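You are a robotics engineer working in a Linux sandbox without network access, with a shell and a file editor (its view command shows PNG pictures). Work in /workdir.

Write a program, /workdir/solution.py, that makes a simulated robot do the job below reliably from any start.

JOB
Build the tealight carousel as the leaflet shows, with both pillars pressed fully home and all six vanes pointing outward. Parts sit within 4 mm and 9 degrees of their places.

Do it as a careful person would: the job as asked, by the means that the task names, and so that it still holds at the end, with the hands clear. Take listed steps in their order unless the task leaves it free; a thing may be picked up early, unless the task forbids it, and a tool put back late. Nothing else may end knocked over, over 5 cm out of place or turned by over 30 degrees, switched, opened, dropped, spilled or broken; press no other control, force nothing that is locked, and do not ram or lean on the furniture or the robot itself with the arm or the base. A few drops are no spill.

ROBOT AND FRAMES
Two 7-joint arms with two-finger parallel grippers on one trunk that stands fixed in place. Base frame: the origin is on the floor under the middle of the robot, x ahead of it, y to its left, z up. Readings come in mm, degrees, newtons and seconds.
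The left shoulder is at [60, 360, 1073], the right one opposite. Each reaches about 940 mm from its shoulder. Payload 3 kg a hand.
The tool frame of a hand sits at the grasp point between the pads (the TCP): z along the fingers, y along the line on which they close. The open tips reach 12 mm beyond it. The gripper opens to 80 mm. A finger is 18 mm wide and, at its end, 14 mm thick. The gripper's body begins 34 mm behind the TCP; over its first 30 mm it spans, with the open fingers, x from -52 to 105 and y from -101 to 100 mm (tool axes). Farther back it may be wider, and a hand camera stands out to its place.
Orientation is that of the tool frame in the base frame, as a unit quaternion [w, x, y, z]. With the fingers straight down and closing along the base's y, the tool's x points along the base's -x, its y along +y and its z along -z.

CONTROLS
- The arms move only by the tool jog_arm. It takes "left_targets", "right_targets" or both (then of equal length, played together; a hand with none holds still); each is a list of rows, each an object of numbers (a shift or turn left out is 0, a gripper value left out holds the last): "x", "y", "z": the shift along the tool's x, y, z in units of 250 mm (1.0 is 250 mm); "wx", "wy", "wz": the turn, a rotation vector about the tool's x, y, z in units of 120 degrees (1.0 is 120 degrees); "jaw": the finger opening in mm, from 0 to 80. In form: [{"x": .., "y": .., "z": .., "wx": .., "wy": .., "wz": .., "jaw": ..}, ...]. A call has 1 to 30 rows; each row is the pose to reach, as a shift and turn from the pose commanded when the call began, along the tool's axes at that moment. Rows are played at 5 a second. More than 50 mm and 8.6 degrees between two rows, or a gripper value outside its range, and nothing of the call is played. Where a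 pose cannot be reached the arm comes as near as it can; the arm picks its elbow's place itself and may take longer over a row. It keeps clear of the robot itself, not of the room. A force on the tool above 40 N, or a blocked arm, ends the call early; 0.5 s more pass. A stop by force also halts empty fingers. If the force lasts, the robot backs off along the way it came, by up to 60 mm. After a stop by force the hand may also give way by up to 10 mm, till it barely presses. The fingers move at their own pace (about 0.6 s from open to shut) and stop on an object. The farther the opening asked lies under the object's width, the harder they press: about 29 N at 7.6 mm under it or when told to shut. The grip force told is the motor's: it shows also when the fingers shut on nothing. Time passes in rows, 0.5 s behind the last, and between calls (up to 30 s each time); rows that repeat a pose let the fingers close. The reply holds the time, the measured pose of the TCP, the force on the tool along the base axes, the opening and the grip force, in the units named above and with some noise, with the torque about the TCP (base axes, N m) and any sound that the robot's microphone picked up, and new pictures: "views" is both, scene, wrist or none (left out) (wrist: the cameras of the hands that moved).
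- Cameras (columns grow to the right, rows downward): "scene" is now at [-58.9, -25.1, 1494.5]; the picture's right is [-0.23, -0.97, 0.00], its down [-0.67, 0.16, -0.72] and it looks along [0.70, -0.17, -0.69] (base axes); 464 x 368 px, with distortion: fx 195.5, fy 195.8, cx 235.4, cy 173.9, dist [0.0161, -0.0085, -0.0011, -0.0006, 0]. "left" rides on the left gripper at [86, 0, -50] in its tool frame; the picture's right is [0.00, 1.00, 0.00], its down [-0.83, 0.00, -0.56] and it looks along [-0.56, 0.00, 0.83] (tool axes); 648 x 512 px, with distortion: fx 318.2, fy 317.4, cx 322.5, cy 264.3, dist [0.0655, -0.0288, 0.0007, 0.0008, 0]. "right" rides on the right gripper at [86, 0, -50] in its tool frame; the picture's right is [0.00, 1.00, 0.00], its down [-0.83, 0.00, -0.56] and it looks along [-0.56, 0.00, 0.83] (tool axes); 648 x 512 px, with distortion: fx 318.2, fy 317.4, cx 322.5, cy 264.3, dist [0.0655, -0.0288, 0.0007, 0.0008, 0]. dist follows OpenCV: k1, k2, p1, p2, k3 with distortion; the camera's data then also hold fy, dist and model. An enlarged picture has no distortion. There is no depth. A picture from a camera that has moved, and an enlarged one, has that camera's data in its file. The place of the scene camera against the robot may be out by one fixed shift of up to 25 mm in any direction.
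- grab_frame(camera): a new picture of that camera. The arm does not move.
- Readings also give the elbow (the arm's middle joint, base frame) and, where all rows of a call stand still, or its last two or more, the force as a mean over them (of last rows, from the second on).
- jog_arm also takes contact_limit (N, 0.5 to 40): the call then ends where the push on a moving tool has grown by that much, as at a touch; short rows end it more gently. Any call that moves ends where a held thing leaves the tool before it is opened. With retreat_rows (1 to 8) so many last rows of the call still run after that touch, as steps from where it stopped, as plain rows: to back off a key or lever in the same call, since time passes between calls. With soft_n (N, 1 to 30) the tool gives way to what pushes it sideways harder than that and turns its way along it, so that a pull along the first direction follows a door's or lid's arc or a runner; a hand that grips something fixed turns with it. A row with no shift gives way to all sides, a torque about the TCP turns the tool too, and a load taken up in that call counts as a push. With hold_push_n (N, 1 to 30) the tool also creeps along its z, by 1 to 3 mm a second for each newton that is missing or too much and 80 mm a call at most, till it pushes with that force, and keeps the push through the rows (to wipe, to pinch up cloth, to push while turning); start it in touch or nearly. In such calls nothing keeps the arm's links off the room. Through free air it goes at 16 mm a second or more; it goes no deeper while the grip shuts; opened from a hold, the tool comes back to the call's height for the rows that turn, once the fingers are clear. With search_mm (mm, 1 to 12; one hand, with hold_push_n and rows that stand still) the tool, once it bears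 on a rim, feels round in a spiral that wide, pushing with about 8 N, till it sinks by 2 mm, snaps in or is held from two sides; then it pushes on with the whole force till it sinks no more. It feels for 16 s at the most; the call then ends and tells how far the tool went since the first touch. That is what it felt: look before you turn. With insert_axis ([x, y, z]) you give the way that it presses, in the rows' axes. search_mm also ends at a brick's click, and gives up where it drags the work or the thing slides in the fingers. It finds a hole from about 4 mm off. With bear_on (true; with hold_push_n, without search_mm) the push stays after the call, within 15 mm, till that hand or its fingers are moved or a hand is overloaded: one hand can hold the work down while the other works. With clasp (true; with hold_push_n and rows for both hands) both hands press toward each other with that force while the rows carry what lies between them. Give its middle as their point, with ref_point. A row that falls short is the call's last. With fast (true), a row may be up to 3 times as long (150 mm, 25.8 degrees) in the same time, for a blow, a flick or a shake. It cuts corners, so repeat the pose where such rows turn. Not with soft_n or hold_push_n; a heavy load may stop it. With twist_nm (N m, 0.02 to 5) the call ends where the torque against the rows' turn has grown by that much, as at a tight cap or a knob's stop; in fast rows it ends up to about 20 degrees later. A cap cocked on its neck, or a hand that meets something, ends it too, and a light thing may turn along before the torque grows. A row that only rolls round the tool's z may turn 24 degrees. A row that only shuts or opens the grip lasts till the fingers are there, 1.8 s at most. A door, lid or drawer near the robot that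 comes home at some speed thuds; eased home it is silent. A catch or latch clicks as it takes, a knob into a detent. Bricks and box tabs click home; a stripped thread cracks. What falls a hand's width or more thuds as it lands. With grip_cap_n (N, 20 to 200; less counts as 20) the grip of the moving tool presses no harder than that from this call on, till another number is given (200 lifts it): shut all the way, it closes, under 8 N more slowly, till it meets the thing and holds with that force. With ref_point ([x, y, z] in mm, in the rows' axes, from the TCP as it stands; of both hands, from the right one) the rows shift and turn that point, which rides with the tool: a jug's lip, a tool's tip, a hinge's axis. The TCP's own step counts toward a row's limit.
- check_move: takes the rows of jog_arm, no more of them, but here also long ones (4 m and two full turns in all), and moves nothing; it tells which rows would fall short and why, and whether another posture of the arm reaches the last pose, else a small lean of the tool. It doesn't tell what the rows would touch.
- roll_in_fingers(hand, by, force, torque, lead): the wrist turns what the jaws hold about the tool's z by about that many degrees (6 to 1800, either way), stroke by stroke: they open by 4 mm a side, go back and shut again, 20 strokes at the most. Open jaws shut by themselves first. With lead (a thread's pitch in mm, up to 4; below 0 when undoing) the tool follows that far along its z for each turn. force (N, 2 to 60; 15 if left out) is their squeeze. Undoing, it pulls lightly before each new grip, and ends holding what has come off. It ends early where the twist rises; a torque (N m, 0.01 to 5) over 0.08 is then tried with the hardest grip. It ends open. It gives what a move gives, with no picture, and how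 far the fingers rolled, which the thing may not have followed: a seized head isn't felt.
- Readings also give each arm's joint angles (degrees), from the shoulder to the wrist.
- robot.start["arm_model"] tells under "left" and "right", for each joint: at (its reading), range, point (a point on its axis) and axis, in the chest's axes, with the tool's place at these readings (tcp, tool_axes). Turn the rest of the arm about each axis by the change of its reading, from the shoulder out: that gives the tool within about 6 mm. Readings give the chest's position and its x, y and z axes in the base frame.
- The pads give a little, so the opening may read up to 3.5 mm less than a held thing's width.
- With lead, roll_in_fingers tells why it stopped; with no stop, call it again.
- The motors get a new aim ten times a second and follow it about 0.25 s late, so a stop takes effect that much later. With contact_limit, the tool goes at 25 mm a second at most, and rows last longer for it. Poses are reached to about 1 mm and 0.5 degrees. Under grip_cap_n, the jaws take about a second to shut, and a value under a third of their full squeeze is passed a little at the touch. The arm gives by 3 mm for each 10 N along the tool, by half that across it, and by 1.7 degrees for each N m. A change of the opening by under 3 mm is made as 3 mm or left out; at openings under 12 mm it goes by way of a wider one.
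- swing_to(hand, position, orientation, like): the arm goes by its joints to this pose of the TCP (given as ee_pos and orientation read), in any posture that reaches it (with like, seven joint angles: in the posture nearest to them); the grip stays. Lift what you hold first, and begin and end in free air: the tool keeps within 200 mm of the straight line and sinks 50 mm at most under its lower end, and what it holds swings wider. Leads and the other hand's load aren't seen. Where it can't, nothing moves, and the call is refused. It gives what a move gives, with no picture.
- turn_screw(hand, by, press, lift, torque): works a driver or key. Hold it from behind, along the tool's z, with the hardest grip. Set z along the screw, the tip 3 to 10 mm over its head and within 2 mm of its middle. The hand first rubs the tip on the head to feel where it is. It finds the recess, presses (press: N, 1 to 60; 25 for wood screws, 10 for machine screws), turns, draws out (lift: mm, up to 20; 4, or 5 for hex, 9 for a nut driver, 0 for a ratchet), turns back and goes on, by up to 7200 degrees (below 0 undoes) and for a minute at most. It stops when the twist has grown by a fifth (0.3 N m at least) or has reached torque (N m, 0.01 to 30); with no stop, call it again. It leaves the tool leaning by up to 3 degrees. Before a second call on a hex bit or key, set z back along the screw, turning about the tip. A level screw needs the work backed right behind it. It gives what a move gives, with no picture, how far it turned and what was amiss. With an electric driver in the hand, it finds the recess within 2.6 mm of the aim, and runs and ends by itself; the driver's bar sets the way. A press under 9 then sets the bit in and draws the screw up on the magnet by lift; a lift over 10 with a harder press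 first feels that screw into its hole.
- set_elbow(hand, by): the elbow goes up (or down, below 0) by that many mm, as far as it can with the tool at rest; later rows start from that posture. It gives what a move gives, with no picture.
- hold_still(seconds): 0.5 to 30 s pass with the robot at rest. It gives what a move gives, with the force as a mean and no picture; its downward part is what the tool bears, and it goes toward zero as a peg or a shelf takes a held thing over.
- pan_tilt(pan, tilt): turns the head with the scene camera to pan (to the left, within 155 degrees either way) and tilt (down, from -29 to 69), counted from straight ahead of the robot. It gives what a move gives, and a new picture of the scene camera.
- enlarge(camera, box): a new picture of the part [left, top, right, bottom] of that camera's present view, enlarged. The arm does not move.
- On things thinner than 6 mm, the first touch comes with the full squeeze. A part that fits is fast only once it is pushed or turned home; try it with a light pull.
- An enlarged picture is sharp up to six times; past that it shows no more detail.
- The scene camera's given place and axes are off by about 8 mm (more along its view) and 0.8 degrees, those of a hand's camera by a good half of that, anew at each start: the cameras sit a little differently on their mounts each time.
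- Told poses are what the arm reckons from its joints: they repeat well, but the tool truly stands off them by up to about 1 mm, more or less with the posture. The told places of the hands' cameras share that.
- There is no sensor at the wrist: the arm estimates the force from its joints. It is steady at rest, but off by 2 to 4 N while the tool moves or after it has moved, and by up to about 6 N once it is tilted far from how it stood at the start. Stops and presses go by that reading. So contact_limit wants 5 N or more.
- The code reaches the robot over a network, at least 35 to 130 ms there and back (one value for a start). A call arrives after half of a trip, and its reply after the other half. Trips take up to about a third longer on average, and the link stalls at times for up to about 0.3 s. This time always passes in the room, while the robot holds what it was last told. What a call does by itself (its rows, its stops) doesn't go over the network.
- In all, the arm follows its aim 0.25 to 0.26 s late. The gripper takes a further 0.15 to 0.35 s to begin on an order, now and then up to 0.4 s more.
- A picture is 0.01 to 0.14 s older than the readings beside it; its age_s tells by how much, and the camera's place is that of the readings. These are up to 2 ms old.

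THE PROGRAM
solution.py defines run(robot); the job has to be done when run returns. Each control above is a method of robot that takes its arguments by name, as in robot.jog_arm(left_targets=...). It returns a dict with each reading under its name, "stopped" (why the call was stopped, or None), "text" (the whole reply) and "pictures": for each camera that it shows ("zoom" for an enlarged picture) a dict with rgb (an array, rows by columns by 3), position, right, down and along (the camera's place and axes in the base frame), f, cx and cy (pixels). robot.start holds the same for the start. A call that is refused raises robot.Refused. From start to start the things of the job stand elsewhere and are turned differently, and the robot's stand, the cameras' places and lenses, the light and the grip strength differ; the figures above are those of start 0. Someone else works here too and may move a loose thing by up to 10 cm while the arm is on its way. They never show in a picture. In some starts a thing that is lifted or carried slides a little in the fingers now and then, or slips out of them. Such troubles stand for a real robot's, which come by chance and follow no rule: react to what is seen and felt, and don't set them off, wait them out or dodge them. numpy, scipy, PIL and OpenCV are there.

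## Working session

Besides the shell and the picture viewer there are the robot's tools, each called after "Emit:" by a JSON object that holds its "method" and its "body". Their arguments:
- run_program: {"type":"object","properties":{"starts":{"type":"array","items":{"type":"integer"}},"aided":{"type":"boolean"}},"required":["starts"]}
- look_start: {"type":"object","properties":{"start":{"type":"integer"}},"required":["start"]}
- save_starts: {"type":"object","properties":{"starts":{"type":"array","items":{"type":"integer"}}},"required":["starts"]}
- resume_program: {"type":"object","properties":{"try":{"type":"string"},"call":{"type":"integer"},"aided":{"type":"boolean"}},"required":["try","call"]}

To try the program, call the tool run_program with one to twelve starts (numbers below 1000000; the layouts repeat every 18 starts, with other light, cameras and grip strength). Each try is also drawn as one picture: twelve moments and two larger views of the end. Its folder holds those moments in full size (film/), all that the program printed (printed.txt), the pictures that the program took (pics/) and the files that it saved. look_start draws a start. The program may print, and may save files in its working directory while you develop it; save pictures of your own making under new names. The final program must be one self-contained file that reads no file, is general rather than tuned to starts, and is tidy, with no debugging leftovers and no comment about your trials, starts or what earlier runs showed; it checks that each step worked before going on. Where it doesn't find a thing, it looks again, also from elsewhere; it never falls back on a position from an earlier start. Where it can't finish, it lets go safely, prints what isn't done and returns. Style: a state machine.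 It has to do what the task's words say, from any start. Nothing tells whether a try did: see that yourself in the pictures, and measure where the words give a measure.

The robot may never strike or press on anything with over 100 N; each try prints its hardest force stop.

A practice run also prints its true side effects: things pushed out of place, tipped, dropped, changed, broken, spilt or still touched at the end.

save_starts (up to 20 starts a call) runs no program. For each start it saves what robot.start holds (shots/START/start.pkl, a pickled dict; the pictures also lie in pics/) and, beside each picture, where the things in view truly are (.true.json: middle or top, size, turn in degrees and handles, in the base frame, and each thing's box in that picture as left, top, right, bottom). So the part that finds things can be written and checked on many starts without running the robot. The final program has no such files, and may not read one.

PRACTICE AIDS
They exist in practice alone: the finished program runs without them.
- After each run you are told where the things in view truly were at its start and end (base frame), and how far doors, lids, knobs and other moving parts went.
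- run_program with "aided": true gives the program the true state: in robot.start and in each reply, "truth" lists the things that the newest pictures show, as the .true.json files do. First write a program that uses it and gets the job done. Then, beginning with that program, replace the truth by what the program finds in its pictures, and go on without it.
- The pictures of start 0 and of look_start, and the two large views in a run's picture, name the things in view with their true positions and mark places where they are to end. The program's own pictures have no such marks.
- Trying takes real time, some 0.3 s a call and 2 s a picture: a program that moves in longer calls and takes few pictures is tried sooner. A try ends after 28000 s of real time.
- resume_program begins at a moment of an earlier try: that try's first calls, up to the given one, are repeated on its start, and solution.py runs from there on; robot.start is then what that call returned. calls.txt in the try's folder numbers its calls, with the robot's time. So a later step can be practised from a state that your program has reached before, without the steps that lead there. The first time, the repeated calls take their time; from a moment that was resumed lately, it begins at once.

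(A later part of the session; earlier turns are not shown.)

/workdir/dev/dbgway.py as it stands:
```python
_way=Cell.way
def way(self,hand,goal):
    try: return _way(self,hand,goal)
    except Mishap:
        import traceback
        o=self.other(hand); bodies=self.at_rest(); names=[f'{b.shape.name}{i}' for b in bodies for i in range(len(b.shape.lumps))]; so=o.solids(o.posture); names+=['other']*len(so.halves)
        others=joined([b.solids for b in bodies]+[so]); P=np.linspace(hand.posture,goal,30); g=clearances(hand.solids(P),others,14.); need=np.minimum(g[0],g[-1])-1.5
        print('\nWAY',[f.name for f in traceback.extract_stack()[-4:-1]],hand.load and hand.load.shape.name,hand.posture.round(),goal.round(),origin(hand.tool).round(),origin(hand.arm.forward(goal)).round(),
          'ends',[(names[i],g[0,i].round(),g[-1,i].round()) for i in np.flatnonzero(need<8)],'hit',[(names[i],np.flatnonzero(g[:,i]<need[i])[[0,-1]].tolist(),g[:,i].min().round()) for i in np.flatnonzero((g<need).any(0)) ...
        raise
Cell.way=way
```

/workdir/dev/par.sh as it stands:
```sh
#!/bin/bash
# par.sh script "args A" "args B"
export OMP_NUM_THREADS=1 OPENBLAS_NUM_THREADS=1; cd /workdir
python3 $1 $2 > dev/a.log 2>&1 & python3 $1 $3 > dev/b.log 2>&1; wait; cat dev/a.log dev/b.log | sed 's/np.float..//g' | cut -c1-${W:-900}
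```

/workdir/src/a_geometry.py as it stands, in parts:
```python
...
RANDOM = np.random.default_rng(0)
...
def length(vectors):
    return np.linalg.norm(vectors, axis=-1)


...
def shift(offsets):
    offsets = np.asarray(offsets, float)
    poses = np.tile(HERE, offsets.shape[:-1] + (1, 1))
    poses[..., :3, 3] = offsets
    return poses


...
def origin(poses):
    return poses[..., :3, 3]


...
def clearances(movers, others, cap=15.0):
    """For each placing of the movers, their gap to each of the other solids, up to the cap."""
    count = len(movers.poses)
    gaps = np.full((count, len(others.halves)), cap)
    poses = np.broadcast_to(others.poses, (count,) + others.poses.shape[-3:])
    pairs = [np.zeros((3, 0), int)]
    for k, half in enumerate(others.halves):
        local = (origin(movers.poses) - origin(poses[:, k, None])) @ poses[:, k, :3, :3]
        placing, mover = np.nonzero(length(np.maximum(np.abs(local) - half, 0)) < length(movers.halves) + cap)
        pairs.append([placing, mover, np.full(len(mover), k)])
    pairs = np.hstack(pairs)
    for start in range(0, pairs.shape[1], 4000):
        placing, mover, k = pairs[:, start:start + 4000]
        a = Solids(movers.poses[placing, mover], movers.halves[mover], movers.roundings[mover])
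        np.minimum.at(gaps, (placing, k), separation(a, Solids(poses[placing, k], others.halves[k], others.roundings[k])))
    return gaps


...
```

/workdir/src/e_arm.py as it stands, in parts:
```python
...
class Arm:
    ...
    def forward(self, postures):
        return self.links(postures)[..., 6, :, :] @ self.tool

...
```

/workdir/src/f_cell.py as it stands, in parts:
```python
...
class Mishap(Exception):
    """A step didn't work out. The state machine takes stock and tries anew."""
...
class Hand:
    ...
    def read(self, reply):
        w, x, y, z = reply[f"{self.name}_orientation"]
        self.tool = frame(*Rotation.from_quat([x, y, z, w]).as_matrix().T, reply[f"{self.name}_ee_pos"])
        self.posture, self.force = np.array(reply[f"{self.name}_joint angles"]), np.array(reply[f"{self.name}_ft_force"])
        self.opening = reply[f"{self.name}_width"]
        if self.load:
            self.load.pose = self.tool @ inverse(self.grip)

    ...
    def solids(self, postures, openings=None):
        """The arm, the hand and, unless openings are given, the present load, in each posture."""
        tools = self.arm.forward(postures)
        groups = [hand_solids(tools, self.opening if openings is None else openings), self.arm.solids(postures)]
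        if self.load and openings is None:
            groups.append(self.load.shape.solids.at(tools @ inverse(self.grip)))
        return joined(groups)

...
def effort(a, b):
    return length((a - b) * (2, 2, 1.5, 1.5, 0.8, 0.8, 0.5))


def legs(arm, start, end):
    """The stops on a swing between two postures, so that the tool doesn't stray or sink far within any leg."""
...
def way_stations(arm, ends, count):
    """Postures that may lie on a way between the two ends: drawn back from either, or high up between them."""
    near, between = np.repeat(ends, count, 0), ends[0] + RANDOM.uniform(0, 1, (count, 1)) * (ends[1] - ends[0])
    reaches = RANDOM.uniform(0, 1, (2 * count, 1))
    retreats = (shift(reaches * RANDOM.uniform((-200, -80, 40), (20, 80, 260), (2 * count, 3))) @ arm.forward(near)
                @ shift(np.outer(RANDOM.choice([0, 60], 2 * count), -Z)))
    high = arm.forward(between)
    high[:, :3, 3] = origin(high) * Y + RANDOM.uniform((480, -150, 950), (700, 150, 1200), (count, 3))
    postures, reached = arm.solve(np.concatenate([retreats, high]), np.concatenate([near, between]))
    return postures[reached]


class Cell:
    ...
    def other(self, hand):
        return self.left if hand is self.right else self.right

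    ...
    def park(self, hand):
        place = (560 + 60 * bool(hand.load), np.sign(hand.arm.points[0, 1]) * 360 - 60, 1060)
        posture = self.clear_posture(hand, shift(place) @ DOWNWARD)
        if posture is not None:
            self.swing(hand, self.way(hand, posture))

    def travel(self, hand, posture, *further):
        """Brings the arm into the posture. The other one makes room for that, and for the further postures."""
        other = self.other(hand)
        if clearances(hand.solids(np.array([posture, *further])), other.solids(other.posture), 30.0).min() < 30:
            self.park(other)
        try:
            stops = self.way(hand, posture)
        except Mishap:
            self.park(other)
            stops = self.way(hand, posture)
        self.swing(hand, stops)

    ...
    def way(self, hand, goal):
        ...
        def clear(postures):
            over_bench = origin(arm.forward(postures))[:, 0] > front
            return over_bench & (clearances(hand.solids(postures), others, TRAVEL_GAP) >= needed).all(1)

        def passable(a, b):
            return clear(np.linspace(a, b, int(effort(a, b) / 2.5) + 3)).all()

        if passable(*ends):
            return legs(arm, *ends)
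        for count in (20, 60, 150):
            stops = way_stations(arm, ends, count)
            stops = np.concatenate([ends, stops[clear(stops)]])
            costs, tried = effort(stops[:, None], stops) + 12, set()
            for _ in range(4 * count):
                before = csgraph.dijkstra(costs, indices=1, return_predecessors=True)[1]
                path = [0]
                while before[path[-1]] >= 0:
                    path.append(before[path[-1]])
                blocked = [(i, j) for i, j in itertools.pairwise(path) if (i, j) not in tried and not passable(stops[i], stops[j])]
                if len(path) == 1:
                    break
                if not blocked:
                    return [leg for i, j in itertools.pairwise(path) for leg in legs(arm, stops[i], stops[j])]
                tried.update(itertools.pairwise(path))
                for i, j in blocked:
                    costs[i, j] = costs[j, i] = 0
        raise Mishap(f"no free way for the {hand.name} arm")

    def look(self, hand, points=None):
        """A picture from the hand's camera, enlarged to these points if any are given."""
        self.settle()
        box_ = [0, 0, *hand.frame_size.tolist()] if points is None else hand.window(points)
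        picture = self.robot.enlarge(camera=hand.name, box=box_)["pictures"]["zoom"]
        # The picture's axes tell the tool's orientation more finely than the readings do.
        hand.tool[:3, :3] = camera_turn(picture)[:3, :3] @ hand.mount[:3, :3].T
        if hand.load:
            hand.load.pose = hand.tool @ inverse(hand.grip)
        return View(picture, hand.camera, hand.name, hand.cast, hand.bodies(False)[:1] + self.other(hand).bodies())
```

```bash
cd /workdir; python3 - <<'EOF'
c='src/f_cell.py'
t=open(c).read()
a=t.index('        def passable(a, b):'); b=t.index('    def look(')
t=t[:a]+'''        def passable(a, b):
            return clear(np.linspace(a, b, int(effort(a, b) / 2.5) + 3)).all()

        if passable(*ends):
            return legs(arm, *ends)
        for count in (8, 12, 20, 30):
            stops = way_stations(arm, ends, count)
            stops = np.concatenate([ends, stops[clear(stops)]])
            i, j = np.triu_indices(len(stops), 1)
            for share in (0.5, 0.2, 0.8):
                hopeful = clear(stops[i] + share * (stops[j] - stops[i]))
                i, j = i[hopeful], j[hopeful]
            costs = np.zeros((len(stops), len(stops)))
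            costs[i, j] = costs[j, i] = effort(stops[i], stops[j]) + 12
            for _ in range(60):
                onward = csgraph.dijkstra(costs, indices=1, return_predecessors=True)[1]
                path = [0]
                while onward[path[-1]] >= 0:
                    path.append(onward[path[-1]])
                blocked = [(i, j) for i, j in itertools.pairwise(path) if not passable(stops[i], stops[j])]
                if not blocked:
                    break
                for i, j in blocked:
                    costs[i, j] = costs[j, i] = 0
            if len(path) > 1 and not blocked:
                return [leg for i, j in itertools.pairwise(path) for leg in legs(arm, stops[i], stops[j])]
        raise Mishap(f"no free way for the {hand.name} arm")

'''+t[b:]
a=t.index('    reaches = RANDOM.uniform(0, 1, (2 * count, 1))'); b=t.index('    high = arm.forward(between)')
t=t[:a]+'''    rises = np.tile(np.linspace(40, 280, count), 2)[:, None]
    retreats = (shift(rises * RANDOM.uniform((-0.4, -0.2, 1), (0, 0.2, 1), (2 * count, 3))) @ arm.forward(near)
                @ shift(np.outer(RANDOM.choice([0, 0, 60], 2 * count), -Z)))
'''+t[b:]
t=t.replace('''        other = self.other(hand)
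        if clearances(hand.solids(np.array([posture, *further])), other.solids(other.posture), 30.0).min() < 30:
            self.park(other)''','''        other = self.other(hand)
        if clearances(hand.solids(np.array([posture, *further])), other.solids(other.posture), 30.0).min() < 20:
            self.park(other)''')
open(c,'w').write(t)
a='src/a_geometry.py'
t=open(a).read()
t=t.replace('''    for k, half in enumerate(others.halves):
        local = (origin(movers.poses) - origin(poses[:, k, None])) @ poses[:, k, :3, :3]
        placing, mover = np.nonzero(length(np.maximum(np.abs(local) - half, 0)) < length(movers.halves) + cap)
''','''    centres, reaches = np.ascontiguousarray(origin(movers.poses)), np.square(length(movers.halves) + cap)
    for k, half in enumerate(others.halves):
        outside = np.maximum(np.abs((centres - origin(poses[:, k, None])) @ poses[:, k, :3, :3]) - half, 0)
        placing, mover = np.nonzero(np.einsum("pmi,pmi->pm", outside, outside) < reaches)
''')
open(a,'w').write(t)
EOF
DBG=1 dev/par.sh dev/t10.py "0 1 2" "13 10 8"
```

```text
WAY ['<module>', 'travel'] None [  27.   32.    4.  103.  109.   24. -131.] [ 57.  64.  -5.  54. -50.  54.  61.] [687. -12. 931.] [ 621. -265.  885.] ends [] hit [('pillar3', [2, 7], (3.0)), ('other', [9, 22], (-29.0)), ('other', [8, 21], (-48.0))]

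WAY ['<module>', 'travel', 'park'] None [ 57.  64.  -5.  54. -50.  54.  61.] [  6.  -7.   1. 128.   0.  59.   7.] [ 621. -265.  885.] [ 560.  300. 1060.] ends [] hit [('other', [5, 7], (2.0)), ('other', [4, 11], (-61.0)), ('other', [5, 13], (-61.0))]

WAY ['<module>', 'travel'] None [  7.  33.   0.  78.  -0.  70. -19.] [  9.  31.   5. 117.  -8.  34. -50.] [ 768. -273. 1026.] [ 634. -222.  811.] ends [('vane0', (14.0), (7.0))] hit [('beam0', [19, 21], (4.0)), ('hub0', [7, 25], (-5.0)), ('finial0', [16, 16], (10.0)), ('vane0', [4, 28], (-24.0)), ('vane1', [10, 27], (-9.0)), ('vane0', [5, 28], (-27.0)), ('vane1', [4, 25], (-25.0)), ('vane2', [12, 23], (2.0))]

WAY ['<module>', 'travel'] None [  7.  33.   0.  78.  -0.  70. -19.] [  9.  31.   5. 117.  -8.  34. -50.] [ 768. -273. 1026.] [ 634. -222.  811.] ends [('vane0', (14.0), (7.0))] hit [('beam0', [19, 21], (4.0)), ('hub0', [7, 25], (-5.0)), ('finial0', [16, 16], (10.0)), ('vane0', [4, 28], (-24.0)), ('vane1', [10, 27], (-9.0)), ('vane0', [5, 28], (-27.0)), ('vane1', [4, 25], (-25.0)), ('vane2', [12, 23], (2.0))]
Traceback (most recent call last):
ValueError: not enough values to unpack (expected 2, got 0)

During handling of the above exception, another exception occurred:

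Traceback (most recent call last):
  File "/workdir/dev/t10.py", line 29, in <module>
    h.opening=pick.opening+PLAY; cell.travel(h,near(h,backed(part.pose@pick.approach),pick.posture),pick.posture); setp(h,pick.posture); h.opening=pick.width; part.pose=h.tool@inverse(pick.grip); h.take(part); setp(h,near(h,raised(h.tool),h.posture))
                                 ~~~~~~~~~~~^^^^^^^^^^^^^^^^^^^^^^^^^^^^^^^^^^^^^^^^^^^^^^^^^^^^^^^^^^^^^^^^^^^^^
  File "/workdir/src/f_cell.py", line 178, in travel
    if clearances(hand.solids(np.array([posture, *further])), other.solids(other.posture), 30.0).min() < 20:
                                                              ~~~~~~~~~~~~^^^^^^^^^^^^^^^
  File "/workdir/src/f_cell.py", line 63, in solids
    groups.append(self.load.shape.solids.at(tools @ inverse(self.grip)))
                                                    ~~~~~~~^^^^^^^^^^^
numpy.linalg.LinAlgError: 0-dimensional array given. Array must be at least two-dimensional

WAY ['<module>', 'travel'] tree [ 36.  51.   1.  80. -28.  50. -79.] [ 14.  47.   0.  85. -27.  43. -96.] [674.  46. 821.] [ 788. -212.  841.] ends [('turntable1', (14.0), (5.0))] hit [('pillar0', [4, 16], (-24.0)), ('pillar1', [6, 7], (12.0)), ('pillar2', [1, 16], (-29.0)), ('pillar3', [6, 16], (-23.0)), ('pillar0', [4, 17], (-24.0)), ('pillar2', [1, 17], (-30.0)), ('pillar3', [1, 18], (-23.0)), ('turntable2', [21, 28], (-16.0)), ('other', [6, 15], (-6.0)), ('other', [5, 14], (-2.0)), ('other', [5, 13], (-3.0)), ('other', [1, 11], (-17.0))]

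WAY ['<module>', 'travel'] None [ -6.  -7.  -1. 128.  -0.  59.  -7.] [ 57.  56.  -3.  84. -73. 111. -86.] [ 560. -420. 1060.] [567. -18. 895.] ends [] hit [('other', [19, 23], (-24.0)), ('other', [18, 24], (-27.0)), ('other', [18, 24], (-23.0)), ('other', [19, 25], (-27.0)), ('other', [18, 26], (-22.0)), ('other', [18, 26], (-21.0)), ('other', [15, 27], (-75.0)), ('other', [15, 25], (-44.0)), ('other', [13, 20], (-34.0)), ('other', [14, 21], (-56.0)), ('other', [12, 24], (-31.0)), ('other', [9, 20], (-56.0)), ('other', [12, 19], (-28.0)), ('other', [18, 27], (-35.0)), ('other', [20, 27], (-27.0)), ('other', [20, 26], (-4.0))]
13 45s legs145 te:R1.1/9°v372,38 | te:R1.4/19°v439,68 | te:L3.9(794,81,760|4°)w38 r0 t0 stop5.7 R0.6 | tu:R1.8/48°v395,55 | tr:spin0.5 R1.5 | tr:spin0.5 R2.4 | va:R1.7/15°v412,15 | va:R9.1(655,-325,754|0°)w12 r-6 t1 swap9.3 swap5.1 | va:R11.7(906,-547,754|25°)w12 r11 t10 swap8.9 swap5.0 swap9.0 R1.0 6s

WAY ['<module>', 'travel'] None [ 13.  37.   7.  71.  42.  59. -98.] [ 67.  65.  -6.  63. -76. 116. -36.] [ 779.   19. 1102.] [ 547. -105.  951.] ends [] hit [('other', [10, 20], (-10.0)), ('other', [9, 20], (-12.0)), ('other', [8, 21], (-17.0)), ('other', [8, 20], (-17.0)), ('other', [7, 20], (-26.0)), ('other', [7, 21], (-30.0)), ('other', [4, 22], (-62.0)), ('other', [5, 20], (-27.0)), ('other', [2, 17], (-88.0)), ('other', [2, 16], (-67.0)), ('other', [12, 26], (-31.0)), ('other', [7, 25], (-34.0)), ('other', [4, 21], (-98.0)), ('other', [3, 19], (-116.0)), ('other', [3, 18], (-112.0)), ('other', [10, 28], (-51.0)), ('other', [10, 20], (-16.0))]

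WAY ['<module>', 'travel'] vane [  69.   80.   -2.   23. -103.   82.  -47.] [  25.   42.   11.   85.   42.   48. -144.] [ 542. -356. 1063.] [ 642. -120.  928.] ends [('other', (7.0), (14.0)), ('other', (9.0), (14.0)), ('other', (-0.0), (14.0)), ('other', (-1.0), (14.0))] hit [('vane0', [13, 27], (-5.0)), ('other', [1, 4], (-11.0)), ('other', [1, 3], (-7.0)), ('other', [2, 2], (-7.0)), ('other', [1, 2], (5.0)), ('other', [1, 2], (8.0)), ('other', [1, 13], (-2.0))]

WAY ['<module>', 'travel'] vane [  69.   80.   -2.   23. -103.   82.  -47.] [  25.   42.   11.   85.   42.   48. -144.] [ 542. -356. 1063.] [ 642. -120.  928.] ends [('other', (7.0), (14.0)), ('other', (9.0), (14.0)), ('other', (-0.0), (14.0)), ('other', (-1.0), (14.0))] hit [('vane0', [13, 27], (-5.0)), ('other', [1, 4], (-11.0)), ('other', [1, 3], (-7.0)), ('other', [2, 2], (-7.0)), ('other', [1, 2], (5.0)), ('other', [1, 2], (8.0)), ('other', [1, 13], (-2.0))]

WAY ['<module>', 'travel'] None [  6.  -7.   1. 128.   0.  59.   7.] [ 64.  59.  -5.  72. -75.  96. -20.] [ 560.  300. 1060.] [ 577. -121.  909.] ends [] hit [('other', [20, 25], (-3.0)), ('other', [19, 25], (-15.0)), ('other', [18, 25], (-15.0)), ('other', [23, 23], (10.0)), ('other', [22, 23], (-2.0)), ('other', [13, 24], (-79.0)), ('other', [18, 23], (-31.0)), ('other', [11, 23], (-45.0)), ('other', [13, 23], (-53.0)), ('other', [19, 27], (-35.0)), ('other', [18, 25], (-30.0)), ('other', [9, 26], (-76.0)), ('other', [8, 24], (-113.0)), ('other', [12, 22], (-90.0)), ('other', [21, 28], (-15.0)), ('other', [21, 25], (7.0)), ('other', [23, 23], (12.0))]

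WAY ['<module>', 'travel'] vane [ 64.  83.   1.  14. -91.  57. -57.] [  18.   55.   13.   77.   62.   72. -164.] [ 563. -396. 1043.] [ 616. -113.  872.] ends [('other', (-10.0), (14.0)), ('other', (6.0), (14.0)), ('other', (8.0), (14.0)), ('other', (4.0), (14.0))] hit [('bench0', [14, 23], (-10.0)), ('base0', [12, 12], (8.0)), ('vane0', [9, 19], (-10.0)), ('other', [1, 1], (2.0)), ('other', [1, 4], (-24.0)), ('other', [1, 3], (-12.0)), ('other', [1, 3], (-3.0)), ('other', [1, 10], (-25.0))]

WAY ['<module>', 'travel'] vane [ 64.  83.   1.  14. -91.  57. -57.] [  18.   55.   13.   77.   62.   72. -164.] [ 563. -396. 1043.] [ 616. -113.  872.] ends [('other', (-10.0), (14.0)), ('other', (6.0), (14.0)), ('other', (8.0), (14.0)), ('other', (4.0), (14.0))] hit [('bench0', [14, 23], (-10.0)), ('base0', [12, 12], (8.0)), ('vane0', [9, 19], (-10.0)), ('other', [1, 1], (2.0)), ('other', [1, 4], (-24.0)), ('other', [1, 3], (-12.0)), ('other', [1, 3], (-3.0)), ('other', [1, 10], (-25.0))]
10 34s legs135 te:R1.7/19°v413,55 | tu:L5.9(928,49,934|45°)w5 r1 t0 swap5.9 seat5.2/69°v225,80 | tr:spin0.4 R1.5 | tr:spin0.4 R3.8(807,49,780|40°)w21 r16 t0 | va:R9.3(835,-504,755|4°)w12 r-5 t1 swap9.5 swap5.2 MISHAP no free way for the left arm 6s | va:R9.5(634,-549,755|16°)w12 r-6 t0 swap9.4 swap5.1 MISHAP no free way for the left arm 6s | va:R22.4(891,-557,758|39°)w1 r6 t35 swap16.5 stop16.8 R1.7

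WAY ['<module>', 'travel'] None [  1.  30.   5.  96.  29.  33. -60.] [ 45.  50.   3.  76. -21.  65. -49.] [ 802. -272.  985.] [577. 118. 833.] ends [('other', (14.0), (1.0)), ('other', (14.0), (-6.0)), ('other', (14.0), (2.0)), ('other', (14.0), (1.0))] hit [('pillar0', [14, 17], (3.0)), ('pillar2', [13, 17], (-8.0)), ('pillar3', [13, 18], (-5.0)), ('pillar0', [14, 15], (6.0)), ('pillar2', [14, 15], (3.0)), ('pillar3', [14, 18], (1.0)), ('turntable2', [2, 2], (8.0))]

WAY ['<module>', 'travel'] None [  1.  30.   5.  96.  29.  33. -60.] [ 45.  50.   3.  76. -21.  65. -49.] [ 802. -272.  985.] [577. 118. 833.] ends [('other', (14.0), (1.0)), ('other', (14.0), (-6.0)), ('other', (14.0), (2.0)), ('other', (14.0), (1.0))] hit [('pillar0', [14, 17], (3.0)), ('pillar2', [13, 17], (-8.0)), ('pillar3', [13, 18], (-5.0)), ('pillar0', [14, 15], (6.0)), ('pillar2', [14, 15], (3.0)), ('pillar3', [14, 18], (1.0)), ('turntable2', [2, 2], (8.0))]
8 28s legs106 te:R1.1/9°v404,55 | tr:R1.5 MISHAP no free way for the right arm | tr:spin0.5 R2.6(782,49,780|18°)w21 r11 t0 | va:R9.3(747,-543,755|5°)w12 r5 t1 swap9.1 swap5.1/14°v265,43 | va:R5.5(878,-429,778|27°)w9 r-2 t0/25°v205,44
```

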